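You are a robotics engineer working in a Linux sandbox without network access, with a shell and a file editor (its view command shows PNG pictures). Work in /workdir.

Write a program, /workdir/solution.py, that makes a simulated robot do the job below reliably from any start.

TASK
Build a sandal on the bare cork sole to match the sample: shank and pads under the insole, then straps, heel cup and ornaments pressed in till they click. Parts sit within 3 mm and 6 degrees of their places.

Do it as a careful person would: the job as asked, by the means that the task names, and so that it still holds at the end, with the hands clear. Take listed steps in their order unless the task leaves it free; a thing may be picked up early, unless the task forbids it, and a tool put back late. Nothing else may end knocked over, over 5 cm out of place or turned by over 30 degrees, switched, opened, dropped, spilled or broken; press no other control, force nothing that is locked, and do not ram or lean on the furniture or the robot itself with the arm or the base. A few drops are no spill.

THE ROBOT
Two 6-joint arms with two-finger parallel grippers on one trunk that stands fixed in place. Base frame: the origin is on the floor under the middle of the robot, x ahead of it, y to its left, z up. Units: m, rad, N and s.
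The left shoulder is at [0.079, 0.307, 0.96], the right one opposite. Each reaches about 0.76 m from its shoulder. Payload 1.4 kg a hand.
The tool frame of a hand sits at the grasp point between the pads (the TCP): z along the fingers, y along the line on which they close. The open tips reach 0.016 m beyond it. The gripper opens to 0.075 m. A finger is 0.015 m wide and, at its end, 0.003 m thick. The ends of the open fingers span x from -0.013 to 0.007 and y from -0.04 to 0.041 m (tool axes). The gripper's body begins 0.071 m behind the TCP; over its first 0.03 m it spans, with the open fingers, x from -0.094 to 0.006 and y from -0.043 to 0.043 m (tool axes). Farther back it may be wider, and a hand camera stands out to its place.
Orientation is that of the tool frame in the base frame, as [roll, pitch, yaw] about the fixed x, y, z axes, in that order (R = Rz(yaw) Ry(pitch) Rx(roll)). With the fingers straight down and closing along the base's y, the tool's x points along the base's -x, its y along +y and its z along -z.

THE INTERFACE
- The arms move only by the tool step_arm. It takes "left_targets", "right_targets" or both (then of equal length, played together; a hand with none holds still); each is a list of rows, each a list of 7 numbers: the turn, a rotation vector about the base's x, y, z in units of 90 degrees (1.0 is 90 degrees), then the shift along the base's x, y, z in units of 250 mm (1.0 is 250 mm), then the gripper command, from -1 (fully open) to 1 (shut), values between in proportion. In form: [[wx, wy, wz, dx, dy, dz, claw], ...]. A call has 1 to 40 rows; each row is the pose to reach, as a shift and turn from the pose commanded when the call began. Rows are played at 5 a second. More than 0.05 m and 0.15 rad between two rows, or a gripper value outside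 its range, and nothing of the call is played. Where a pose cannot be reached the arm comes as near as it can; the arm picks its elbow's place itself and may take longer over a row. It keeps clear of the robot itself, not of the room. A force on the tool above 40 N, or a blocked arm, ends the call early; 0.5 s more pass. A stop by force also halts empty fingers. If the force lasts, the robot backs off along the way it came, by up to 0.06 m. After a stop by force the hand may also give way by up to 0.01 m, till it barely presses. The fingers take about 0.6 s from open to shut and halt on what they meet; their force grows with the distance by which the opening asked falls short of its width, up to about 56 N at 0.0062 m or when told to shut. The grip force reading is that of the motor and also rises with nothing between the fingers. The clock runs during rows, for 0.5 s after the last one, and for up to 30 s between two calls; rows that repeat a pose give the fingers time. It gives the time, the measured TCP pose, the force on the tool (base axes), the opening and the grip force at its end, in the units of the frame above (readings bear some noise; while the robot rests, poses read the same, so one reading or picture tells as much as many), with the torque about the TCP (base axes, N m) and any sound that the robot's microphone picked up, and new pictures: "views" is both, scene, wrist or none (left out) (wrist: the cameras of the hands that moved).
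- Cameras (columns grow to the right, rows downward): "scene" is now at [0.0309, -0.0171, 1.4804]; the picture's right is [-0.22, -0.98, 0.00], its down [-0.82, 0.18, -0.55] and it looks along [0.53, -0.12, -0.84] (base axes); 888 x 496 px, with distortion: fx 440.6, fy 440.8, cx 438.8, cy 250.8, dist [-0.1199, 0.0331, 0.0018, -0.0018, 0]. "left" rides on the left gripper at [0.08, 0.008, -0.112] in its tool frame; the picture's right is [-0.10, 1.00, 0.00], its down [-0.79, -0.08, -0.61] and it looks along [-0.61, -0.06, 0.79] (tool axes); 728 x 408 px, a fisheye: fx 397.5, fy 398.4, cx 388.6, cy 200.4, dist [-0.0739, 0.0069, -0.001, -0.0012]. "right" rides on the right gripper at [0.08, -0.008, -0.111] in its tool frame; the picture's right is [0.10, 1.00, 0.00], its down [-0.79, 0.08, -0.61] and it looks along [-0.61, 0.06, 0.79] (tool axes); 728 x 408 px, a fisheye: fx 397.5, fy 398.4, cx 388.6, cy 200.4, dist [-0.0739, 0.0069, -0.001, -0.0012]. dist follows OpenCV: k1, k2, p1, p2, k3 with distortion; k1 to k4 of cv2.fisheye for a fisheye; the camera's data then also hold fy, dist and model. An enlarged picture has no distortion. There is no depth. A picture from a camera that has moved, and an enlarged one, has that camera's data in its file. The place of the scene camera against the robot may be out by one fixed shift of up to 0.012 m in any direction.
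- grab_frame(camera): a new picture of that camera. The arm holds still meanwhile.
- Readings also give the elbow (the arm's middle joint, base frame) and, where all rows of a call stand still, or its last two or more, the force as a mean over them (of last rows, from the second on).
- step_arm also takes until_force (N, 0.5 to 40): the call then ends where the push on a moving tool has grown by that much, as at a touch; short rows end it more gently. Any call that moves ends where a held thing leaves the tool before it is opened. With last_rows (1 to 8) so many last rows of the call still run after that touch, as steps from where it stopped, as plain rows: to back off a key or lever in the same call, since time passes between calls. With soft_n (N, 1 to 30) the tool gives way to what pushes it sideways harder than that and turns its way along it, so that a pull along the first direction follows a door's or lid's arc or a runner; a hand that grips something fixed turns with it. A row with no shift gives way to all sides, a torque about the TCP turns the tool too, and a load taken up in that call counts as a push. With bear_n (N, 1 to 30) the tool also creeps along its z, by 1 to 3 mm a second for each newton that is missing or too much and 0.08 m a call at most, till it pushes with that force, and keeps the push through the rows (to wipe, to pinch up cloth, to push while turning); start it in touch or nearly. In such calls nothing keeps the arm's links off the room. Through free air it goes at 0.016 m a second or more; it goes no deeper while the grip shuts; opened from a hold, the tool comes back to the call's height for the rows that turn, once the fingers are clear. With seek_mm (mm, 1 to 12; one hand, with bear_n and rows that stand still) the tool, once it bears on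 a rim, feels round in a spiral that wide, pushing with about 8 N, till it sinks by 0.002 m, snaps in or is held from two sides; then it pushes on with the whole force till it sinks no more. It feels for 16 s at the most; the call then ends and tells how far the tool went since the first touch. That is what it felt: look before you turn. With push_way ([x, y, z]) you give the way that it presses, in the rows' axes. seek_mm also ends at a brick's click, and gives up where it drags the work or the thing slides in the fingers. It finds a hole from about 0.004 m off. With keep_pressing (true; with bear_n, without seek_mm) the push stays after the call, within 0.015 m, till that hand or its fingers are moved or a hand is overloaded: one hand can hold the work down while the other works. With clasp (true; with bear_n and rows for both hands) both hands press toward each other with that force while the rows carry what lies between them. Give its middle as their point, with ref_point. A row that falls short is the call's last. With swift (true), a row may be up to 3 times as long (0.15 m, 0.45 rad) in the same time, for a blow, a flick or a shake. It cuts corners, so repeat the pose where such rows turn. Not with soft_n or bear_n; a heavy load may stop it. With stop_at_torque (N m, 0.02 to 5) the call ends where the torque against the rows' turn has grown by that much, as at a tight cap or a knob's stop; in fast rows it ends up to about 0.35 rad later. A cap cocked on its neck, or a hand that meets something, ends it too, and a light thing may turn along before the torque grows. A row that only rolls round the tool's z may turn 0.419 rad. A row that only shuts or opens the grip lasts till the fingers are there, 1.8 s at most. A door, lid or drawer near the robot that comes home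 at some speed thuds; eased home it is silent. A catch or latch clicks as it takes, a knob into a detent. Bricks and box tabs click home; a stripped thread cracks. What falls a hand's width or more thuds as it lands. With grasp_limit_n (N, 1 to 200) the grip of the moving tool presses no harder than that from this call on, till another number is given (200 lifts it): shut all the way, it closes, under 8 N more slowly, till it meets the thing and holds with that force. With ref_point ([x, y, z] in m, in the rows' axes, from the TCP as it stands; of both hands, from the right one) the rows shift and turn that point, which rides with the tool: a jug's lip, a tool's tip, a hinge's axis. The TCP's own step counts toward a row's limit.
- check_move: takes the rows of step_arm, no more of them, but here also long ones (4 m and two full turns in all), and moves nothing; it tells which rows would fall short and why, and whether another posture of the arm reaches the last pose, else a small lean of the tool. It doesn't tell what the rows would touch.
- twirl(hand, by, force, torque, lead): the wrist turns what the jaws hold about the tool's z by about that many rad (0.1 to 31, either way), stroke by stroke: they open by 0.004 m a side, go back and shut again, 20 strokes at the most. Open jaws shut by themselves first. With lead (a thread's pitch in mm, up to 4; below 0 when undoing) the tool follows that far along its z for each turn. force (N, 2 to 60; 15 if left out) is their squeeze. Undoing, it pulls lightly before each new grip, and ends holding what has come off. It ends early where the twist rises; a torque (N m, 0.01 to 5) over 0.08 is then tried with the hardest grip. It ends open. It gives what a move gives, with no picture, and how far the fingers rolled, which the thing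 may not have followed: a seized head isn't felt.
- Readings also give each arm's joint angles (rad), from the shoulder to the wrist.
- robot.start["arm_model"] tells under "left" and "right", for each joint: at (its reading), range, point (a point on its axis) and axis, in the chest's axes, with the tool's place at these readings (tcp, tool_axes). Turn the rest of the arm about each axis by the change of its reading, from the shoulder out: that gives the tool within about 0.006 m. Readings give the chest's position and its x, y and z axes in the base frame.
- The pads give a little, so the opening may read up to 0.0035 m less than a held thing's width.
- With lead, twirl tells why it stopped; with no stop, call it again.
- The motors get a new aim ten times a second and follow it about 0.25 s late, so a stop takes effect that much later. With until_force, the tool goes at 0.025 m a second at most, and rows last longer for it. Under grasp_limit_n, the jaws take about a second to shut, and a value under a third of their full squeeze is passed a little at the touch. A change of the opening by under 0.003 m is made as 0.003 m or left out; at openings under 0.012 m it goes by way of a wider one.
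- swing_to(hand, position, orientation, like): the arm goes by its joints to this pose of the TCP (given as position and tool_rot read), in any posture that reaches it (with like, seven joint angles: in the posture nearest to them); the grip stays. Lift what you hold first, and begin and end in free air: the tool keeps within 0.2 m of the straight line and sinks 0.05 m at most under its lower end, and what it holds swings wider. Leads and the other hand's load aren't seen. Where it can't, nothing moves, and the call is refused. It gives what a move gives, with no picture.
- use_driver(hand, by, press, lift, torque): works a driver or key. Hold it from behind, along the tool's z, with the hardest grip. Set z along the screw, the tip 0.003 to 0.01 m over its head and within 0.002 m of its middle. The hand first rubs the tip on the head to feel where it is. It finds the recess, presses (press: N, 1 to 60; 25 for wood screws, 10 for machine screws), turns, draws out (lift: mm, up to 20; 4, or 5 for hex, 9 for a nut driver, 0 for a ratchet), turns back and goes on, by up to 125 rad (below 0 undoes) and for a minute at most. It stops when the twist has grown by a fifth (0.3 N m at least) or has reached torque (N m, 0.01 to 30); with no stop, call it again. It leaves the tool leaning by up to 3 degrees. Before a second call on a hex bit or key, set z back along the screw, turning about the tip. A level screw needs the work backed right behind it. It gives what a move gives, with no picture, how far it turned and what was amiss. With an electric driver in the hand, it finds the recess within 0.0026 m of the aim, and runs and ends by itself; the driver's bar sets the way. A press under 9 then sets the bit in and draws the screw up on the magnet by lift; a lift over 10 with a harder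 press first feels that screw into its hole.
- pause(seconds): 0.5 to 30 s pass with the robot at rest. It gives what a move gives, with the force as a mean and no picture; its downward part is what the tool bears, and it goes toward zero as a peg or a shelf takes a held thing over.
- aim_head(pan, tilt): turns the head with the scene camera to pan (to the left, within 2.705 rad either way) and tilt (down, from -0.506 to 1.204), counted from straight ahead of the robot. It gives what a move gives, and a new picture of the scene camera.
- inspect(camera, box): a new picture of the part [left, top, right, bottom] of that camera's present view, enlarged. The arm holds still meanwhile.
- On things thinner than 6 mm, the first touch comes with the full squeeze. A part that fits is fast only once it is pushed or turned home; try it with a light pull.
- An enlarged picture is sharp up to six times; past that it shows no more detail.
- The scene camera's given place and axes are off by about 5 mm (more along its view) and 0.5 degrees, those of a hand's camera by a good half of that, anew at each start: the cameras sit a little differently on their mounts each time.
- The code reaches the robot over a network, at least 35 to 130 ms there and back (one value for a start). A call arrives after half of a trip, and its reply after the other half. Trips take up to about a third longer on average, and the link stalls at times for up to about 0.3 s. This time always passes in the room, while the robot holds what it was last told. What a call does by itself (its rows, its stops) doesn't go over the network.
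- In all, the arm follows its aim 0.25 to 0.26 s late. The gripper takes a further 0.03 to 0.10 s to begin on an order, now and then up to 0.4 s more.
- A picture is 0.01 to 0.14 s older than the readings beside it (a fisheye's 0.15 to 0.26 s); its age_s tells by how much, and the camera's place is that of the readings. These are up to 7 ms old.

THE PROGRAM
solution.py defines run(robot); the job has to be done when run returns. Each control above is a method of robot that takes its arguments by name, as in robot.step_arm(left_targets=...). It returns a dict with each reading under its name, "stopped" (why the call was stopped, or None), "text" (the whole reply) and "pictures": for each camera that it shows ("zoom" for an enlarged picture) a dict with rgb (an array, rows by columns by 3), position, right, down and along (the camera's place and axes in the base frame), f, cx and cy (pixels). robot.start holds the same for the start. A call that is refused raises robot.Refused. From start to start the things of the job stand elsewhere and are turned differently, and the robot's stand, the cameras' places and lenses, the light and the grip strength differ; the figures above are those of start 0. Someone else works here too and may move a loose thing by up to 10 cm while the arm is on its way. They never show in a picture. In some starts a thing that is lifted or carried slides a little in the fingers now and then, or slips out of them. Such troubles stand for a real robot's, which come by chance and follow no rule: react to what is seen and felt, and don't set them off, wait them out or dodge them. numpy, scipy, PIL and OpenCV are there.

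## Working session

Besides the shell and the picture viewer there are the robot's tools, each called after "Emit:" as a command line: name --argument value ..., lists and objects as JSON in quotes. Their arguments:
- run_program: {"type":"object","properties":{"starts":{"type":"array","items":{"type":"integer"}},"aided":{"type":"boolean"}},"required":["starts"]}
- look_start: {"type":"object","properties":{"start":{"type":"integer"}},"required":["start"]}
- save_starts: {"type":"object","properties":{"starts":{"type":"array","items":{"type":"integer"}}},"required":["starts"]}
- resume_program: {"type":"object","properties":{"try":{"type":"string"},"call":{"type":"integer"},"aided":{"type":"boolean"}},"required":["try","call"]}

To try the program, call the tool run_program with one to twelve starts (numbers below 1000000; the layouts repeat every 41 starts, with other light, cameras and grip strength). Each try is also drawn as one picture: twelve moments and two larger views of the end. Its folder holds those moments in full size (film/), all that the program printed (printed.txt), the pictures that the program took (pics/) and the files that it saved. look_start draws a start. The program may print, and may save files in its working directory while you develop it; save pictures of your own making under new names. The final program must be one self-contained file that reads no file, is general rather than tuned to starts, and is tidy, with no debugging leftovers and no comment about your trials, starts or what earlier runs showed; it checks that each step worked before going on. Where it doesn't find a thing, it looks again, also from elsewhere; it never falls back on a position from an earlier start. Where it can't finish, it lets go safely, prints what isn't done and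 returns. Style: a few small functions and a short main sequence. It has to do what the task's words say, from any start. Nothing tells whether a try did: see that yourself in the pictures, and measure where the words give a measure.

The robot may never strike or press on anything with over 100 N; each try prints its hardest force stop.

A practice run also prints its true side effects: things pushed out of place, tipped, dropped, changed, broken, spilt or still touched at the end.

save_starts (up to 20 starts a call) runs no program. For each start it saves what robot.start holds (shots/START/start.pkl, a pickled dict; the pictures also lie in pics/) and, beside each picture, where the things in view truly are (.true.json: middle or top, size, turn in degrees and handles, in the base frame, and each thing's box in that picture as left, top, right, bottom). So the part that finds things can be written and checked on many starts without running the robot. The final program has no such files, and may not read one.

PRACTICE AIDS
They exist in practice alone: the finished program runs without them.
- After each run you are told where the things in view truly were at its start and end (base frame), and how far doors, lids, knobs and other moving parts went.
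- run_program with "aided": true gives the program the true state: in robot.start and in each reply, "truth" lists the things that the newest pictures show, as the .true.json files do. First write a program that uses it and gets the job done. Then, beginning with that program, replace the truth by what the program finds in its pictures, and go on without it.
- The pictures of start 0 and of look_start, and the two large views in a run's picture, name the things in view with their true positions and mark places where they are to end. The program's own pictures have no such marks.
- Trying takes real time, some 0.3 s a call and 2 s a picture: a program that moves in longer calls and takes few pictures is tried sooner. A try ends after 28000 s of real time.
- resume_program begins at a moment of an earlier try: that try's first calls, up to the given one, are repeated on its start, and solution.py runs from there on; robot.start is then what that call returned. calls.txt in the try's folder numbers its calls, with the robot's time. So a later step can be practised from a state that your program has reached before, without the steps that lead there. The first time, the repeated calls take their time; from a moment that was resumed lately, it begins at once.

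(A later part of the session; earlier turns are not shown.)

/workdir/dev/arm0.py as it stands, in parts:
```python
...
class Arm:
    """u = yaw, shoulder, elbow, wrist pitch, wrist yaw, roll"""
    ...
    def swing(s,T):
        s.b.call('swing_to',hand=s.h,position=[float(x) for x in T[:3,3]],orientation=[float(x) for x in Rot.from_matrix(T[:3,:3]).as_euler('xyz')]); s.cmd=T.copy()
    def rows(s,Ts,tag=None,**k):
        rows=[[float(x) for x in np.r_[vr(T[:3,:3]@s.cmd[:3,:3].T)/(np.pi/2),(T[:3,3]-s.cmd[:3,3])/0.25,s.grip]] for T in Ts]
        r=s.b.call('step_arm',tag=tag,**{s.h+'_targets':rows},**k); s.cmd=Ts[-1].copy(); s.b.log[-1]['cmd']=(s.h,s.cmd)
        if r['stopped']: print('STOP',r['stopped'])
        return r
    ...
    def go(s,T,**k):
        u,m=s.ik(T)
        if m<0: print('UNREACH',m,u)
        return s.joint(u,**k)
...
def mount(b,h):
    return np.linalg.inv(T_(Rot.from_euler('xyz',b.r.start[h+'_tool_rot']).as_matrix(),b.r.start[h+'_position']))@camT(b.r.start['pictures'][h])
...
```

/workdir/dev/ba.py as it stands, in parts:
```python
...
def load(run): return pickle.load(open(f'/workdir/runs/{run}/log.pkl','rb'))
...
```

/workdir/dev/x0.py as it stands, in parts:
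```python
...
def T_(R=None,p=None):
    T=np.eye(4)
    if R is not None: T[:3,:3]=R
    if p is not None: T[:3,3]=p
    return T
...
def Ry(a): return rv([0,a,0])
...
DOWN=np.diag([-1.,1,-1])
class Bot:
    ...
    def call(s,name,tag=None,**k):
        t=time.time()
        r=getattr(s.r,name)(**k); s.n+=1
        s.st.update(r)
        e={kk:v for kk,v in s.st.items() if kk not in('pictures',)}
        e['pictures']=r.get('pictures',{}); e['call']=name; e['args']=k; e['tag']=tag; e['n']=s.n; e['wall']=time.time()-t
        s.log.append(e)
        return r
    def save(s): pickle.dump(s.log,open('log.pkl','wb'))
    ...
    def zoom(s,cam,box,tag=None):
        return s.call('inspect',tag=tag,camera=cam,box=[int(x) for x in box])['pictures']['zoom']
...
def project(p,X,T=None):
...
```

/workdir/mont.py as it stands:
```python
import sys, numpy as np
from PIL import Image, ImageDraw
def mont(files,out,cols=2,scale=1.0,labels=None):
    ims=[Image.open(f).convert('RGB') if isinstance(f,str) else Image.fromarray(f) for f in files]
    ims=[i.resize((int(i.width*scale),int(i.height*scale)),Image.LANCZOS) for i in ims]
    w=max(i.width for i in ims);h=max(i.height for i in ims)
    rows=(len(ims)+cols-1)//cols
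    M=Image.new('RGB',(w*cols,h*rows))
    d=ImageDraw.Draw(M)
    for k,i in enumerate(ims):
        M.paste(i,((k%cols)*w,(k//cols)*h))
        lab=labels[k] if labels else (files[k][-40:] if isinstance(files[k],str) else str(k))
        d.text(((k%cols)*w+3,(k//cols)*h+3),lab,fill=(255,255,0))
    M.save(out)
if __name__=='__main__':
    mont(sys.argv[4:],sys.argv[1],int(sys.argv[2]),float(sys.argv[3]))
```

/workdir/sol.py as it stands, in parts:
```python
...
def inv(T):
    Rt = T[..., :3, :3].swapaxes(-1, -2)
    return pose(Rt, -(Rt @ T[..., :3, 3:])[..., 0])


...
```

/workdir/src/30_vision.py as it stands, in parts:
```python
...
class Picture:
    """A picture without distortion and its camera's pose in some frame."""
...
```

View /workdir/v/m.png

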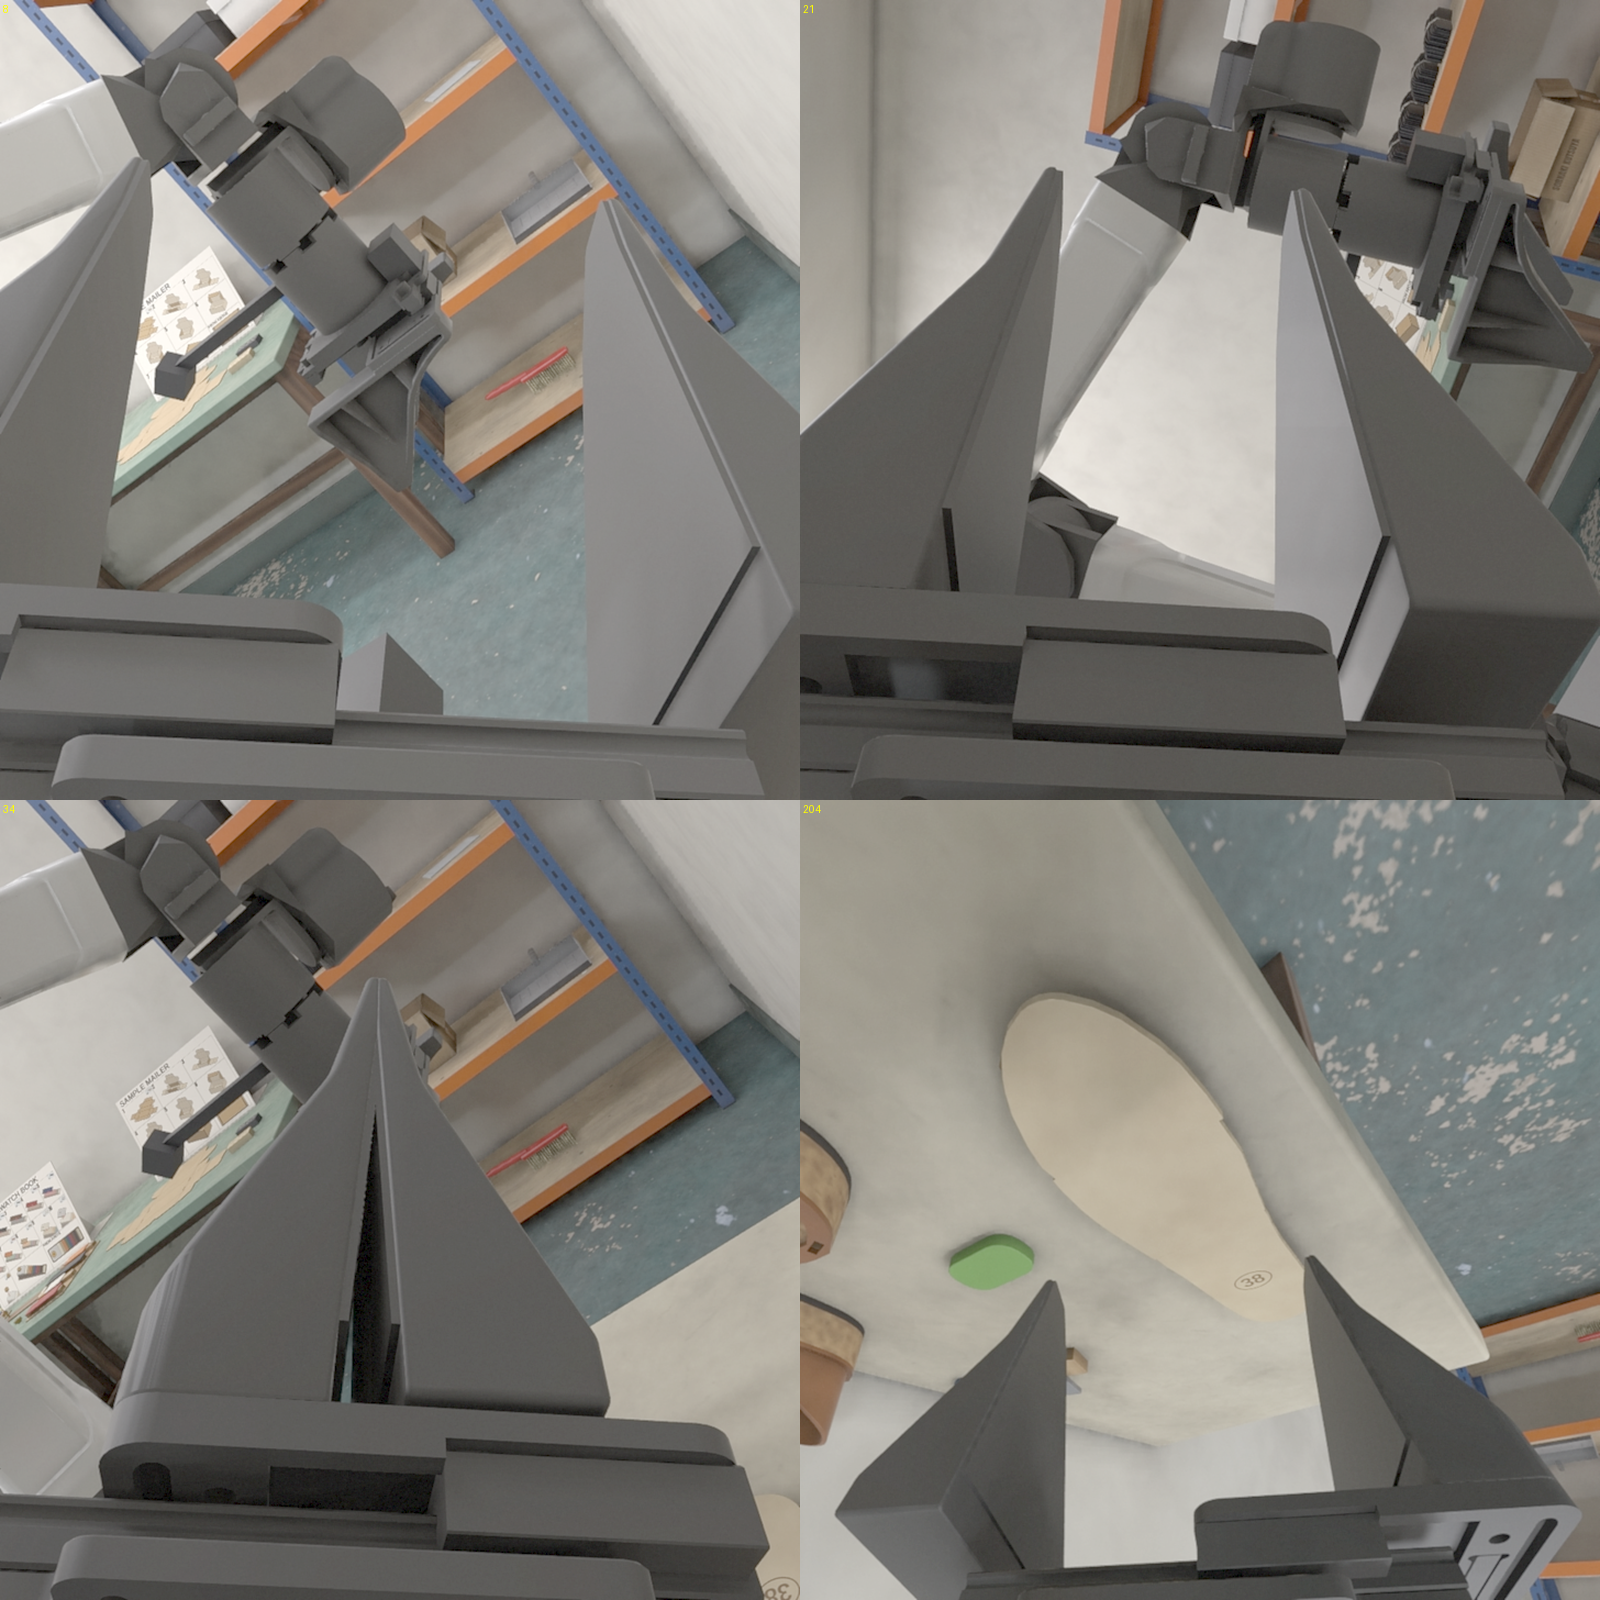

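```bash
cd /workdir
cat > solution.py <<'E'
import sys; sys.path.insert(0,'/workdir/dev')
from arm0 import *
def box(p,pts):
    px=project(p,pts); lo,hi=px.min(0),px.max(0); H,W=p['rgb'].shape[:2]
    return [max(0,lo[0]),max(0,lo[1]),min(W,hi[0]+1),min(H,hi[1]+1)]
def run(robot):
    b=Bot(robot); b.log.append(dict(robot.start,n=0,tag=None,call='start'))
    try:
        A={h:Arm(b,h) for h in('left','right')}; M={h:mount(b,h) for h in A}
        for h in A: A[h].swing(T_(DOWN,[0.24,0.44*-A[h].sg,0.99]))
        p=b.call('aim_head',pan=0,tilt=1.0,tag=('head',))['pictures']['scene']
        for x0,x1 in((0.12,0.34),(0.33,0.57),(0.56,0.9)):
            for y0,y1 in((-0.72,-0.23),(-0.24,0.24),(0.23,0.72)):
                b.zoom('scene',box(p,[[x,y,0.74] for x in(x0,x1) for y in(y0,y1)]),tag=('tile',))
        for h in A:
            A[h].go(T_(DOWN@Ry(0.5),[0.36,0.25*-A[h].sg,0.92]))
            for g in(-1,0.3):
                A[h].grip=g; A[h].rows([A[h].cmd]*5); b.zoom(h,[230,70,540,380],tag=('own',h))
            A[h].grip=-1; A[h].go(T_(DOWN,[0.24,0.44*-A[h].sg,0.99]))
    finally: b.save()
E
```

```text
(no output)
```

Emit:
run_program --starts '[0,1,2,3,4,5,6,7,8,9]' --aided true

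```text
start 0: the program ran to its end; ended at 18 s after 24 calls; force stops 0; side effects: none; picture: runs/011_start0/film.png
truly, at the start (base frame, m): cork sole middle [0.569, -0.141, 0.757], turned -180.0 degrees; shoe shank middle [0.586, 0.181, 0.755], turned -157.0 degrees; heel pad middle [0.698, 0.248, 0.744], turned 167.0 degrees; forefoot pad middle [0.513, 0.262, 0.744], turned -31.0 degrees; leather insole middle [0.44, 0.148, 0.756], turned 174.0 degrees; heel cup middle [0.467, -0.15, 0.763], turned 0.0 degrees; toe strap middle [0.549, -0.358, 0.749], turned 146.0 degrees; wide strap middle [0.453, -0.045, 0.757], turned -147.0 degrees; instep strap middle [0.441, -0.559, 0.753], turned 77.0 degrees; small dome stud middle [0.449, -0.228, 0.747], turned 29.0 degrees; sandal buckle middle [0.673, -0.518, 0.762], turned 172.0 degrees; large dome stud middle [0.617, -0.432, 0.747], turned -72.0 degrees; shank block middle [0.586, 0.181, 0.746], turned -67.0 degrees
truly, at the end (base frame, m): cork sole middle [0.569, -0.141, 0.757], turned -180.0 degrees; shoe shank middle [0.586, 0.181, 0.755], turned -157.0 degrees; heel pad middle [0.698, 0.248, 0.744], turned 167.0 degrees; forefoot pad middle [0.513, 0.262, 0.744], turned -31.0 degrees; leather insole middle [0.44, 0.148, 0.756], turned 174.0 degrees; heel cup middle [0.467, -0.15, 0.763], turned 0.0 degrees; toe strap middle [0.549, -0.358, 0.749], turned 146.0 degrees; wide strap middle [0.453, -0.045, 0.757], turned -147.0 degrees; instep strap middle [0.441, -0.559, 0.753], turned 77.0 degrees; small dome stud middle [0.449, -0.228, 0.747], turned 29.0 degrees; sandal buckle middle [0.673, -0.518, 0.762], turned 172.0 degrees; large dome stud middle [0.617, -0.432,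 0.747], turned -72.0 degrees; insole rest middle [0.441, 0.15, 0.747], turned -96.0 degrees; ornament stand middle [0.636, -0.513, 0.749], turned -98.0 degrees; shank block middle [0.586, 0.181, 0.746], turned -67.0 degrees
UNREACH -0.14664444773794738 [-0.119   0.7872  1.1688  1.6826 -0.0569 -0.1045]
UNREACH -0.14664444773794738 [0.119  0.7872 1.1688 1.6826 0.0569 0.1045]

start 1: the program ran to its end; ended at 17 s after 24 calls; force stops 0; side effects: none; picture: runs/011_start1/film.png
truly, at the start (base frame, m): cork sole middle [0.469, -0.041, 0.757], turned -180.0 degrees; shoe shank middle [0.551, 0.269, 0.755], turned 153.0 degrees; heel pad middle [0.648, 0.252, 0.744], turned 70.0 degrees; forefoot pad middle [0.463, 0.159, 0.744], turned -9.0 degrees; leather insole middle [0.344, 0.203, 0.756], turned 174.0 degrees; heel cup middle [0.467, -0.251, 0.763], turned 175.0 degrees; toe strap middle [0.341, -0.083, 0.749], turned 13.0 degrees; wide strap middle [0.309, -0.253, 0.757], turned -78.0 degrees; instep strap middle [0.621, -0.466, 0.753], turned -133.0 degrees; small dome stud middle [0.367, -0.228, 0.747], turned -10.0 degrees; sandal buckle middle [0.601, -0.367, 0.762], turned 178.0 degrees; large dome stud middle [0.514, -0.439, 0.747], turned -109.0 degrees; insole rest middle [0.344, 0.204, 0.747], turned -96.0 degrees; vacuum flask middle [0.4, -0.82, 1.086], turned 0.0 degrees; ornament stand middle [0.564, -0.366, 0.749], turned -92.0 degrees; shank block middle [0.551, 0.269, 0.746], turned -117.0 degrees
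truly, at the end (base frame, m): cork sole middle [0.469, -0.041, 0.757], turned -180.0 degrees; shoe shank middle [0.551, 0.269, 0.755], turned 153.0 degrees; heel pad middle [0.648, 0.252, 0.744], turned 70.0 degrees; forefoot pad middle [0.463, 0.159, 0.744], turned -9.0 degrees; leather insole middle [0.344, 0.203, 0.756], turned 174.0 degrees; heel cup middle [0.467, -0.251, 0.763], turned 175.0 degrees; toe strap middle [0.341, -0.083, 0.749], turned 13.0 degrees; wide strap middle [0.309, -0.253, 0.757], turned -78.0 degrees; instep strap middle [0.621, -0.466, 0.753], turned -133.0 degrees; small dome stud middle [0.367, -0.228, 0.747], turned -10.0 degrees; sandal buckle middle [0.601, -0.367, 0.762], turned 178.0 degrees; large dome stud middle [0.514, -0.439, 0.747], turned -109.0 degrees; insole rest middle [0.344, 0.204, 0.747], turned -96.0 degrees; ornament stand middle [0.564, -0.366, 0.749], turned -92.0 degrees; shank block middle [0.551, 0.269, 0.746], turned -117.0 degrees; sample sign middle [0.64, -0.255, 0.765], turned -90.0 degrees
UNREACH -0.14664444773794738 [-0.119   0.7872  1.1688  1.6826 -0.0569 -0.1045]
UNREACH -0.14664444773794738 [0.119  0.7872 1.1688 1.6826 0.0569 0.1045]

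start 2: the program ran to its end; ended at 19 s after 24 calls; force stops 0; side effects: none; picture: runs/011_start2/film.png
truly, at the start (base frame, m): cork sole middle [0.478, -0.024, 0.757], turned 179.0 degrees; shoe shank middle [0.438, 0.174, 0.755], turned -159.0 degrees; heel pad middle [0.45, 0.319, 0.744], turned 146.0 degrees; forefoot pad middle [0.529, 0.254, 0.744], turned 40.0 degrees; leather insole middle [0.325, 0.26, 0.756], turned -180.0 degrees; heel cup middle [0.606, -0.389, 0.763], turned -66.0 degrees; toe strap middle [0.359, -0.134, 0.749], turned -34.0 degrees; wide strap middle [0.354, 0.066, 0.757], turned -39.0 degrees; instep strap middle [0.413, -0.44, 0.753], turned 21.0 degrees; small dome stud middle [0.468, -0.43, 0.747], turned -154.0 degrees; sandal buckle middle [0.52, -0.277, 0.762], turned 153.0 degrees; large dome stud middle [0.315, -0.318, 0.747], turned -25.0 degrees; shank block middle [0.438, 0.174, 0.746], turned -69.0 degrees; insole rest middle [0.325, 0.262, 0.747], turned -90.0 degrees; ornament stand middle [0.486, -0.26, 0.749], turned -117.0 degrees; finished sandal middle [0.617, -0.002, 0.795], turned 179.0 degrees
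truly, at the end (base frame, m): cork sole middle [0.478, -0.024, 0.757], turned 179.0 degrees; shoe shank middle [0.438, 0.174, 0.755], turned -159.0 degrees; heel pad middle [0.45, 0.319, 0.744], turned 146.0 degrees; forefoot pad middle [0.529, 0.254, 0.744], turned 40.0 degrees; leather insole middle [0.325, 0.26, 0.756], turned -180.0 degrees; heel cup middle [0.606, -0.389, 0.763], turned -66.0 degrees; toe strap middle [0.359, -0.134, 0.749], turned -34.0 degrees; wide strap middle [0.354, 0.066, 0.757], turned -39.0 degrees; instep strap middle [0.413, -0.44, 0.753], turned 21.0 degrees; small dome stud middle [0.468, -0.43, 0.747], turned -154.0 degrees; sandal buckle middle [0.52, -0.277, 0.762], turned 153.0 degrees; large dome stud middle [0.315, -0.318, 0.747], turned -25.0 degrees; insole rest middle [0.325, 0.262, 0.747], turned -90.0 degrees; vacuum flask middle [0.4, -0.77, 1.086], turned 0.0 degrees; flask cup middle [0.4, -0.77, 1.192], turned 0.0 degrees; shank block middle [0.438, 0.174, 0.746], turned -69.0 degrees
UNREACH -0.14664444773794738 [-0.119   0.7872  1.1688  1.6826 -0.0569 -0.1045]
UNREACH -0.14664444773794738 [0.119  0.7872 1.1688 1.6826 0.0569 0.1045]

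start 3: the program ran to its end; ended at 18 s after 24 calls; force stops 0; side effects: none; picture: runs/011_start3/film.png
truly, at the start (base frame, m): cork sole middle [0.476, 0.166, 0.757], turned 178.0 degrees; shoe shank middle [0.53, 0.484, 0.755], turned -173.0 degrees; heel pad middle [0.478, 0.376, 0.744], turned -152.0 degrees; forefoot pad middle [0.651, 0.325, 0.744], turned 135.0 degrees; leather insole middle [0.33, 0.388, 0.756], turned 178.0 degrees; heel cup middle [0.504, -0.032, 0.763], turned 7.0 degrees; toe strap middle [0.355, 0.108, 0.749], turned 164.0 degrees; wide strap middle [0.356, 0.201, 0.757], turned -176.0 degrees; instep strap middle [0.398, -0.244, 0.753], turned -48.0 degrees; small dome stud middle [0.503, -0.273, 0.747], turned -101.0 degrees; sandal buckle middle [0.515, -0.116, 0.762], turned -171.0 degrees; large dome stud middle [0.333, -0.119, 0.747], turned -137.0 degrees; insole rest middle [0.331, 0.389, 0.747], turned -92.0 degrees; ornament stand middle [0.478, -0.121, 0.749], turned -81.0 degrees; finished sandal middle [0.603, 0.153, 0.795], turned 179.0 degrees; shank block middle [0.53, 0.484, 0.746], turned -83.0 degrees
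truly, at the end (base frame, m): cork sole middle [0.476, 0.166, 0.757], turned 178.0 degrees; shoe shank middle [0.53, 0.484, 0.755], turned -173.0 degrees; heel pad middle [0.478, 0.376, 0.744], turned -152.0 degrees; forefoot pad middle [0.651, 0.325, 0.744], turned 135.0 degrees; leather insole middle [0.33, 0.388, 0.756], turned 178.0 degrees; heel cup middle [0.504, -0.032, 0.763], turned 7.0 degrees; toe strap middle [0.355, 0.108, 0.749], turned 164.0 degrees; wide strap middle [0.356, 0.201, 0.757], turned -176.0 degrees; instep strap middle [0.398, -0.244, 0.753], turned -48.0 degrees; small dome stud middle [0.503, -0.273, 0.747], turned -101.0 degrees; sandal buckle middle [0.515, -0.116, 0.762], turned -171.0 degrees; large dome stud middle [0.333, -0.119, 0.747], turned -137.0 degrees; insole rest middle [0.331, 0.389, 0.747], turned -92.0 degrees; vacuum flask middle [0.4, -0.62, 1.086], turned 0.0 degrees; shank block middle [0.53, 0.484, 0.746], turned -83.0 degrees; ornament stand middle [0.478, -0.121, 0.749], turned -81.0 degrees
truly, parts that move: top tool chest drawer slides from 0 (shut) to 375 (open) mm: 0 at the start, 0 to 0 on the way, 0 at the end
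UNREACH -0.14664444773794738 [-0.119   0.7872  1.1688  1.6826 -0.0569 -0.1045]
UNREACH -0.14664444773794738 [0.119  0.7872 1.1688 1.6826 0.0569 0.1045]

start 4: the program ran to its end; ended at 18 s after 24 calls; force stops 0; side effects: none; picture: runs/011_start4/film.png
truly, at the start (base frame, m): cork sole middle [0.468, 0.121, 0.757], turned -179.0 degrees; shoe shank middle [0.535, 0.368, 0.755], turned -179.0 degrees; heel pad middle [0.629, 0.344, 0.744], turned 153.0 degrees; forefoot pad middle [0.362, 0.176, 0.744], turned -10.0 degrees; leather insole middle [0.36, 0.393, 0.756], turned 176.0 degrees; heel cup middle [0.5, -0.072, 0.763], turned -67.0 degrees; toe strap middle [0.367, -0.145, 0.749], turned 89.0 degrees; wide strap middle [0.342, 0.011, 0.757], turned 39.0 degrees; instep strap middle [0.647, -0.28, 0.753], turned -4.0 degrees; small dome stud middle [0.418, -0.058, 0.747], turned -82.0 degrees; sandal buckle middle [0.548, -0.251, 0.762], turned -157.0 degrees; large dome stud middle [0.4, -0.24, 0.747], turned 87.0 degrees; vacuum flask middle [0.4, -0.67, 1.086], turned 0.0 degrees; insole rest middle [0.361, 0.394, 0.747], turned -94.0 degrees; finished sandal middle [0.59, 0.118, 0.795], turned -179.0 degrees; ornament stand middle [0.513, -0.265, 0.749], turned -67.0 degrees
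truly, at the end (base frame, m): cork sole middle [0.468, 0.121, 0.757], turned -179.0 degrees; shoe shank middle [0.535, 0.368, 0.755], turned -179.0 degrees; heel pad middle [0.629, 0.344, 0.744], turned 153.0 degrees; forefoot pad middle [0.362, 0.176, 0.744], turned -10.0 degrees; leather insole middle [0.36, 0.393, 0.756], turned 176.0 degrees; heel cup middle [0.5, -0.072, 0.763], turned -67.0 degrees; toe strap middle [0.367, -0.145, 0.749], turned 89.0 degrees; wide strap middle [0.342, 0.011, 0.757], turned 39.0 degrees; instep strap middle [0.647, -0.28, 0.753], turned -4.0 degrees; small dome stud middle [0.418, -0.058, 0.747], turned -82.0 degrees; sandal buckle middle [0.548, -0.251, 0.762], turned -157.0 degrees; large dome stud middle [0.4, -0.24, 0.747], turned 87.0 degrees; insole rest middle [0.361, 0.394, 0.747], turned -94.0 degrees; vacuum flask middle [0.4, -0.67, 1.086], turned 0.0 degrees; shank block middle [0.535, 0.368, 0.746], turned -89.0 degrees; ornament stand middle [0.513, -0.265, 0.749], turned -67.0 degrees
UNREACH -0.14664444773794738 [-0.119   0.7872  1.1688  1.6826 -0.0569 -0.1045]
UNREACH -0.14664444773794738 [0.119  0.7872 1.1688 1.6826 0.0569 0.1045]

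start 5: the program ran to its end; ended at 18 s after 24 calls; force stops 0; side effects: none; picture: runs/011_start5/film.png
truly, at the start (base frame, m): cork sole middle [0.469, -0.091, 0.757], turned -180.0 degrees; shoe shank middle [0.462, 0.169, 0.755], turned -174.0 degrees; heel pad middle [0.553, 0.22, 0.744], turned -76.0 degrees; forefoot pad middle [0.371, 0.332, 0.744], turned 178.0 degrees; leather insole middle [0.36, 0.187, 0.756], turned 175.0 degrees; heel cup middle [0.56, -0.279, 0.763], turned 119.0 degrees; toe strap middle [0.368, -0.093, 0.749], turned -60.0 degrees; wide strap middle [0.494, -0.562, 0.757], turned 99.0 degrees; instep strap middle [0.416, -0.358, 0.753], turned 154.0 degrees; small dome stud middle [0.334, -0.505, 0.747], turned -56.0 degrees; sandal buckle middle [0.633, -0.394, 0.762], turned 179.0 degrees; large dome stud middle [0.323, -0.469, 0.747], turned -7.0 degrees; insole rest middle [0.361, 0.188, 0.747], turned -95.0 degrees; shank block middle [0.462, 0.169, 0.746], turned -84.0 degrees; finished sandal middle [0.606, 0.017, 0.795], turned -178.0 degrees; ornament stand middle [0.595, -0.394, 0.749], turned -91.0 degrees
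truly, at the end (base frame, m): cork sole middle [0.469, -0.091, 0.757], turned -180.0 degrees; shoe shank middle [0.462, 0.169, 0.755], turned -174.0 degrees; heel pad middle [0.553, 0.22, 0.744], turned -76.0 degrees; forefoot pad middle [0.371, 0.332, 0.744], turned 178.0 degrees; leather insole middle [0.36, 0.187, 0.756], turned 175.0 degrees; heel cup middle [0.56, -0.279, 0.763], turned 119.0 degrees; toe strap middle [0.368, -0.093, 0.749], turned -60.0 degrees; wide strap middle [0.494, -0.562, 0.757], turned 99.0 degrees; instep strap middle [0.416, -0.358, 0.753], turned 154.0 degrees; small dome stud middle [0.334, -0.505, 0.747], turned -56.0 degrees; sandal buckle middle [0.633, -0.394, 0.762], turned 179.0 degrees; large dome stud middle [0.323, -0.469, 0.747], turned -7.0 degrees; insole rest middle [0.361, 0.188, 0.747], turned -95.0 degrees; shank block middle [0.462, 0.169, 0.746], turned -84.0 degrees; ornament stand middle [0.595, -0.394, 0.749], turned -91.0 degrees; sample sign middle [0.64, -0.305, 0.765], turned -90.0 degrees
UNREACH -0.14664444773794738 [-0.119   0.7872  1.1688  1.6826 -0.0569 -0.1045]
UNREACH -0.14664444773794738 [0.119  0.7872 1.1688 1.6826 0.0569 0.1045]

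start 6: the program ran to its end; ended at 18 s after 24 calls; force stops 1, the hardest at 40 N; side effects: flask tipped; flask was pushed out of place; mug was pushed out of place; picture: runs/011_start6/film.png
truly, at the start (base frame, m): cork sole middle [0.48, 0.275, 0.757], turned -178.0 degrees; shoe shank middle [0.511, 0.541, 0.755], turned -153.0 degrees; heel pad middle [0.357, 0.368, 0.744], turned 175.0 degrees; forefoot pad middle [0.373, 0.425, 0.744], turned -1.0 degrees; leather insole middle [0.364, 0.585, 0.756], turned -173.0 degrees; heel cup middle [0.381, 0.234, 0.763], turned 89.0 degrees; toe strap middle [0.554, -0.221, 0.749], turned -86.0 degrees; wide strap middle [0.559, 0.023, 0.757], turned -83.0 degrees; instep strap middle [0.317, -0.178, 0.753], turned -97.0 degrees; small dome stud middle [0.532, -0.15, 0.747], turned 81.0 degrees; sandal buckle middle [0.455, 0.003, 0.762], turned 178.0 degrees; large dome stud middle [0.391, -0.146, 0.747], turned -155.0 degrees; vacuum flask middle [0.4, -0.52, 1.086], turned 0.0 degrees; mug middle [0.36, -0.68, 1.007], turned 150.0 degrees; ornament stand middle [0.417, 0.004, 0.749], turned -92.0 degrees; top tool chest drawer middle [0.367, -0.75, 0.872], slid to 0.0 (shut 0.0, open 0.375)
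truly, at the end (base frame, m): cork sole middle [0.48, 0.275, 0.757], turned -178.0 degrees; shoe shank middle [0.511, 0.541, 0.755], turned -153.0 degrees; heel pad middle [0.357, 0.368, 0.744], turned 175.0 degrees; forefoot pad middle [0.373, 0.425, 0.744], turned -1.0 degrees; leather insole middle [0.364, 0.585, 0.756], turned -173.0 degrees; heel cup middle [0.381, 0.234, 0.763], turned 89.0 degrees; toe strap middle [0.554, -0.221, 0.749], turned -86.0 degrees; wide strap middle [0.559, 0.023, 0.757], turned -83.0 degrees; instep strap middle [0.317, -0.178, 0.753], turned -97.0 degrees; small dome stud middle [0.532, -0.15, 0.747], turned 81.0 degrees; sandal buckle middle [0.455, 0.003, 0.762], turned 178.0 degrees; large dome stud middle [0.391, -0.146, 0.747], turned -155.0 degrees; vacuum flask middle [0.284, -0.663, 1.003], turned 125.0 degrees; flask cup middle [0.226, -0.751, 1.008], turned 125.0 degrees; mug middle [0.356, -0.709, 1.007], turned -130.0 degrees; insole rest middle [0.364, 0.586, 0.747], turned -83.0 degrees
truly, parts that move: top tool chest drawer slides from 0 (shut) to 375 (open) mm: 0 at the start, 0 to 0 on the way, 0 at the end
UNREACH -0.14664444773794738 [-0.119   0.7872  1.1688  1.6826 -0.0569 -0.1045]
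UNREACH -0.14664444773794738 [0.119  0.7872 1.1688 1.6826 0.0569 0.1045]
STOP stopped in row 6 (right hand): the force on the tool passed its limit at 40 N (the readings are from after the stop); the commanded pose is now the measured one

start 7: the program ran to its end; ended at 18 s after 24 calls; force stops 0; side effects: none; picture: runs/011_start7/film.png
truly, at the start (base frame, m): cork sole middle [0.476, 0.107, 0.757], turned -178.0 degrees; shoe shank middle [0.553, 0.379, 0.755], turned -177.0 degrees; heel pad middle [0.627, 0.329, 0.744], turned 88.0 degrees; forefoot pad middle [0.304, 0.172, 0.744], turned 118.0 degrees; leather insole middle [0.352, 0.347, 0.756], turned -180.0 degrees; heel cup middle [0.307, -0.165, 0.763], turned -61.0 degrees; toe strap middle [0.372, 0.03, 0.749], turned 75.0 degrees; wide strap middle [0.587, -0.372, 0.757], turned -69.0 degrees; instep strap middle [0.446, -0.422, 0.753], turned -94.0 degrees; small dome stud middle [0.373, -0.052, 0.747], turned -19.0 degrees; sandal buckle middle [0.526, -0.252, 0.762], turned 170.0 degrees; large dome stud middle [0.431, -0.193, 0.747], turned -151.0 degrees; insole rest middle [0.353, 0.349, 0.747], turned -90.0 degrees; ornament stand middle [0.489, -0.246, 0.749], turned -100.0 degrees; shank block middle [0.553, 0.379, 0.746], turned -87.0 degrees; sample sign middle [0.64, -0.155, 0.765], turned -90.0 degrees
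truly, at the end (base frame, m): cork sole middle [0.476, 0.107, 0.757], turned -178.0 degrees; shoe shank middle [0.553, 0.379, 0.755], turned -177.0 degrees; heel pad middle [0.627, 0.329, 0.744], turned 88.0 degrees; forefoot pad middle [0.304, 0.172, 0.744], turned 118.0 degrees; leather insole middle [0.352, 0.347, 0.756], turned -180.0 degrees; heel cup middle [0.307, -0.165, 0.763], turned -61.0 degrees; toe strap middle [0.372, 0.03, 0.749], turned 75.0 degrees; wide strap middle [0.587, -0.372, 0.757], turned -69.0 degrees; instep strap middle [0.446, -0.422, 0.753], turned -94.0 degrees; small dome stud middle [0.373, -0.052, 0.747], turned -19.0 degrees; sandal buckle middle [0.526, -0.252, 0.762], turned 170.0 degrees; large dome stud middle [0.431, -0.193, 0.747], turned -151.0 degrees; insole rest middle [0.353, 0.349, 0.747], turned -90.0 degrees; shank block middle [0.553, 0.379, 0.746], turned -87.0 degrees; ornament stand middle [0.489, -0.246, 0.749], turned -100.0 degrees; vacuum flask middle [0.4, -0.72, 1.086], turned 0.0 degrees
UNREACH -0.14664444773794738 [-0.119   0.7872  1.1688  1.6826 -0.0569 -0.1045]
UNREACH -0.14664444773794738 [0.119  0.7872 1.1688 1.6826 0.0569 0.1045]

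start 8: the program ran to its end; ended at 20 s after 24 calls; force stops 0; side effects: none; picture: runs/011_start8/film.png
truly, at the start (base frame, m): cork sole middle [0.364, -0.126, 0.757], turned 178.0 degrees; shoe shank middle [0.432, 0.22, 0.755], turned -146.0 degrees; heel pad middle [0.26, -0.044, 0.744], turned -38.0 degrees; forefoot pad middle [0.491, 0.126, 0.744], turned 156.0 degrees; leather insole middle [0.246, 0.225, 0.756], turned 173.0 degrees; heel cup middle [0.388, -0.317, 0.763], turned 48.0 degrees; toe strap middle [0.236, -0.181, 0.749], turned 24.0 degrees; wide strap middle [0.258, -0.308, 0.767], turned -161.0 degrees; instep strap middle [0.249, -0.423, 0.753], turned 154.0 degrees; small dome stud middle [0.494, -0.323, 0.747], turned -82.0 degrees; sandal buckle middle [0.508, -0.42, 0.762], turned -151.0 degrees; large dome stud middle [0.37, -0.476, 0.747], turned 27.0 degrees; insole rest middle [0.247, 0.226, 0.747], turned -97.0 degrees; ornament stand middle [0.475, -0.438, 0.749], turned -61.0 degrees; sample sign middle [0.54, -0.305, 0.765], turned -90.0 degrees; shank block middle [0.432, 0.22, 0.746], turned -56.0 degrees
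truly, at the end (base frame, m): cork sole middle [0.364, -0.126, 0.757], turned 178.0 degrees; shoe shank middle [0.432, 0.22, 0.755], turned -146.0 degrees; heel pad middle [0.26, -0.044, 0.744], turned -38.0 degrees; forefoot pad middle [0.491, 0.126, 0.744], turned 156.0 degrees; leather insole middle [0.246, 0.225, 0.756], turned 173.0 degrees; heel cup middle [0.388, -0.317, 0.763], turned 48.0 degrees; toe strap middle [0.236, -0.181, 0.749], turned 24.0 degrees; wide strap middle [0.258, -0.308, 0.767], turned -161.0 degrees; instep strap middle [0.249, -0.423, 0.753], turned 154.0 degrees; small dome stud middle [0.494, -0.323, 0.747], turned -82.0 degrees; sandal buckle middle [0.508, -0.42, 0.762], turned -151.0 degrees; large dome stud middle [0.37, -0.476, 0.747], turned 27.0 degrees; insole rest middle [0.247, 0.226, 0.747], turned -97.0 degrees; vacuum flask middle [0.3, -0.87, 1.086], turned 0.0 degrees; shank block middle [0.432, 0.22, 0.746], turned -56.0 degrees; ornament stand middle [0.475, -0.438, 0.749], turned -61.0 degrees
UNREACH -0.14664444773794738 [-0.119   0.7872  1.1688  1.6826 -0.0569 -0.1045]
UNREACH -0.14664444773794738 [0.119  0.7872 1.1688 1.6826 0.0569 0.1045]

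start 9: the program ran to its end; ended at 19 s after 24 calls; force stops 0; side effects: none; picture: runs/011_start9/film.png
truly, at the start (base frame, m): cork sole middle [0.533, 0.033, 0.757], turned -177.0 degrees; shoe shank middle [0.507, 0.289, 0.755], turned 157.0 degrees; heel pad middle [0.678, 0.275, 0.744], turned 119.0 degrees; forefoot pad middle [0.605, 0.254, 0.744], turned -142.0 degrees; leather insole middle [0.409, 0.303, 0.756], turned 175.0 degrees; heel cup middle [0.402, -0.129, 0.763], turned -131.0 degrees; toe strap middle [0.423, 0.111, 0.749], turned 119.0 degrees; wide strap middle [0.569, -0.191, 0.757], turned 9.0 degrees; instep strap middle [0.435, -0.354, 0.753], turned 64.0 degrees; small dome stud middle [0.539, -0.245, 0.747], turned 114.0 degrees; sandal buckle middle [0.643, -0.371, 0.762], turned 141.0 degrees; large dome stud middle [0.49, -0.165, 0.747], turned 4.0 degrees; insole rest middle [0.41, 0.304, 0.747], turned -95.0 degrees; shank block middle [0.507, 0.289, 0.746], turned -113.0 degrees; finished sandal middle [0.662, 0.008, 0.795], turned -176.0 degrees; sample sign middle [0.69, -0.205, 0.765], turned -90.0 degrees
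truly, at the end (base frame, m): cork sole middle [0.533, 0.033, 0.757], turned -177.0 degrees; shoe shank middle [0.507, 0.289, 0.755], turned 157.0 degrees; heel pad middle [0.678, 0.275, 0.744], turned 119.0 degrees; forefoot pad middle [0.605, 0.254, 0.744], turned -142.0 degrees; leather insole middle [0.409, 0.303, 0.756], turned 175.0 degrees; heel cup middle [0.402, -0.129, 0.763], turned -131.0 degrees; toe strap middle [0.423, 0.111, 0.749], turned 119.0 degrees; wide strap middle [0.569, -0.191, 0.757], turned 9.0 degrees; instep strap middle [0.435, -0.354, 0.753], turned 64.0 degrees; small dome stud middle [0.539, -0.245, 0.747], turned 114.0 degrees; sandal buckle middle [0.643, -0.371, 0.762], turned 141.0 degrees; large dome stud middle [0.49, -0.165, 0.747], turned 4.0 degrees; insole rest middle [0.41, 0.304, 0.747], turned -95.0 degrees; shank block middle [0.507, 0.289, 0.746], turned -113.0 degrees; ornament stand middle [0.614, -0.348, 0.749], turned -129.0 degrees; vacuum flask middle [0.45, -0.77, 1.086], turned 0.0 degrees
UNREACH -0.14664444773794738 [-0.119   0.7872  1.1688  1.6826 -0.0569 -0.1045]
UNREACH -0.14664444773794738 [0.119  0.7872 1.1688 1.6826 0.0569 0.1045]
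```

```bash
cd /workdir && cat > dev/stitch.py <<'E'
from ba import *
def topview(shots,res=0.0006,x=(0.1,0.92),y=(-0.75,0.75)):
    C=np.array(shots[0]['position']); f=(C[2]-0.74)/res
    R=np.array([[0,-1,0],[-1,0,0],[0,0,-1.]]).T
    W,H=int((y[1]-y[0])/res),int((x[1]-x[0])/res); cx,cy=(y[1]-C[1])/res,(x[1]-C[0])/res
    K=np.array([[f,0,cx-.5],[0,f,cy-.5],[0,0,1]]); out=np.zeros((H,W,3),np.uint8)
    for s in shots:
        p=Picture(s); Hm=np.array([[p.f,0,p.centre[0]],[0,p.f,p.centre[1]],[0,0,1]])@p.T[:3,:3].T@R@np.linalg.inv(K)
        cv2.warpPerspective(p.rgb,Hm,(W,H),out,cv2.INTER_LINEAR|cv2.WARP_INVERSE_MAP,cv2.BORDER_TRANSPARENT)
    return dict(rgb=out,position=C,right=R[:,0],down=R[:,1],along=R[:,2],f=f,cx=cx,cy=cy)
if __name__=='__main__':
    ims=[];lab=[]
    for r in sys.argv[1:]:
        L=load(r); t=topview([e['pictures']['zoom'] for e in L if e['tag']==('tile',)]); ims.append(t['rgb']); lab.append(r)
    mont(ims,'/workdir/v/m.png',2,0.38,lab)
E
python3 dev/stitch.py 011_start{0,3,5,6,8,9}; python3 mont.py v/a.png 2 1 runs/011_start6/pics/000_scene.png runs/011_start6/pics/003_scene.png shots/16/pics/000_scene.png shots/25/pics/000_scene.png; python3 - <<'E'
import json
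for s in range(30):
    t={x['name']:x for x in json.load(open(f'/workdir/shots/{s}/pics/000_scene.true.json'))['things']}
    print(s,[(n[:6],t[n]['centre'][:2],t[n]['yaw']) for n in('sample sign','vacuum flask','cork sole','finished sandal') if n in t], [ (n,t[n]['centre'],t[n].get('size')) for n in t if 'chest' in n or 'mug' in n][:1] if s in(6,3) else '')
E
```

```text
0 [('cork s', [0.569, -0.141], -180.0)] 
1 [('vacuum', [0.4, -0.82], 0.0), ('cork s', [0.469, -0.041], -180.0)] 
2 [('cork s', [0.478, -0.024], 179.0), ('finish', [0.617, -0.002], 179.0)] 
3 [('cork s', [0.476, 0.166], 178.0), ('finish', [0.603, 0.153], 179.0)] []
4 [('vacuum', [0.4, -0.67], 0.0), ('cork s', [0.468, 0.121], -179.0), ('finish', [0.59, 0.118], -179.0)] 
5 [('cork s', [0.469, -0.091], -180.0), ('finish', [0.606, 0.017], -178.0)] 
6 [('vacuum', [0.4, -0.52], 0.0), ('cork s', [0.48, 0.275], -178.0)] [('mug', [0.36, -0.68, 1.007], [0.116, 0.078, 0.095])]
7 [('sample', [0.64, -0.155], -90.0), ('cork s', [0.476, 0.107], -178.0)] 
8 [('sample', [0.54, -0.305], -90.0), ('cork s', [0.364, -0.126], 178.0)] 
9 [('sample', [0.69, -0.205], -90.0), ('cork s', [0.533, 0.033], -177.0), ('finish', [0.662, 0.008], -176.0)] 
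10 [('cork s', [0.362, -0.074], -179.0), ('finish', [0.567, -0.071], -179.0)] 
11 [('vacuum', [0.4, -0.87], 0.0), ('cork s', [0.469, -0.091], -180.0), ('finish', [0.61, -0.104], -177.0)] 
12 [('sample', [0.64, -0.255], -90.0), ('cork s', [0.417, -0.076], 50.0), ('finish', [0.62, -0.047], -179.0)] 
13 [('sample', [0.59, -0.105], -90.0), ('cork s', [0.45, 0.01], -180.0), ('finish', [0.576, 0.125], -179.0)] 
14 [('sample', [0.59, -0.205], -90.0), ('cork s', [0.384, 0.025], 178.0), ('finish', [0.548, 0.008], 180.0)] 
15 [('sample', [0.54, -0.155], -90.0), ('cork s', [0.385, 0.047], 179.0), ('finish', [0.521, 0.049], -176.0)] 
16 [('vacuum', [0.3, -0.72], 0.0), ('cork s', [0.35, 0.057], 176.0)] 
17 [('sample', [0.54, -0.105], -90.0), ('cork s', [0.381, 0.194], -176.0), ('finish', [0.526, 0.093], 179.0)] 
18 [('sample', [0.54, -0.205], -90.0), ('cork s', [0.372, 0.012], 179.0), ('finish', [0.508, 0.066], -175.0)] 
19 [('cork s', [0.398, 0.105], 0.0), ('finish', [0.523, 0.194], -175.0)] 
20 [('cork s', [0.543, 0.009], 174.0), ('finish', [0.675, 0.058], 179.0)] 
21 [('cork s', [0.383, 0.057], 180.0), ('finish', [0.509, 0.021], -178.0)] 
22 [('sample', [0.64, -0.255], -90.0), ('cork s', [0.476, -0.041], -179.0)] 
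23 [('sample', [0.59, -0.255], -90.0), ('cork s', [0.419, -0.086], 180.0)] 
24 [('sample', [0.64, -0.255], -90.0), ('cork s', [0.467, -0.037], -179.0)] 
25 [('vacuum', [0.35, -0.82], 0.0), ('cork s', [0.396, -0.022], 172.0), ('finish', [0.561, 0.024], -172.0)] 
26 [('cork s', [0.427, 0.106], -174.0), ('finish', [0.569, 0.103], -178.0)] 
27 [('vacuum', [0.5, -0.62], 0.0), ('cork s', [0.515, 0.22], 93.0)] 
28 [('sample', [0.59, -0.155], -90.0), ('cork s', [0.425, 0.084], -180.0), ('finish', [0.56, 0.097], 176.0)] 
29 [('cork s', [0.51, 0.039], -169.0)] 
```

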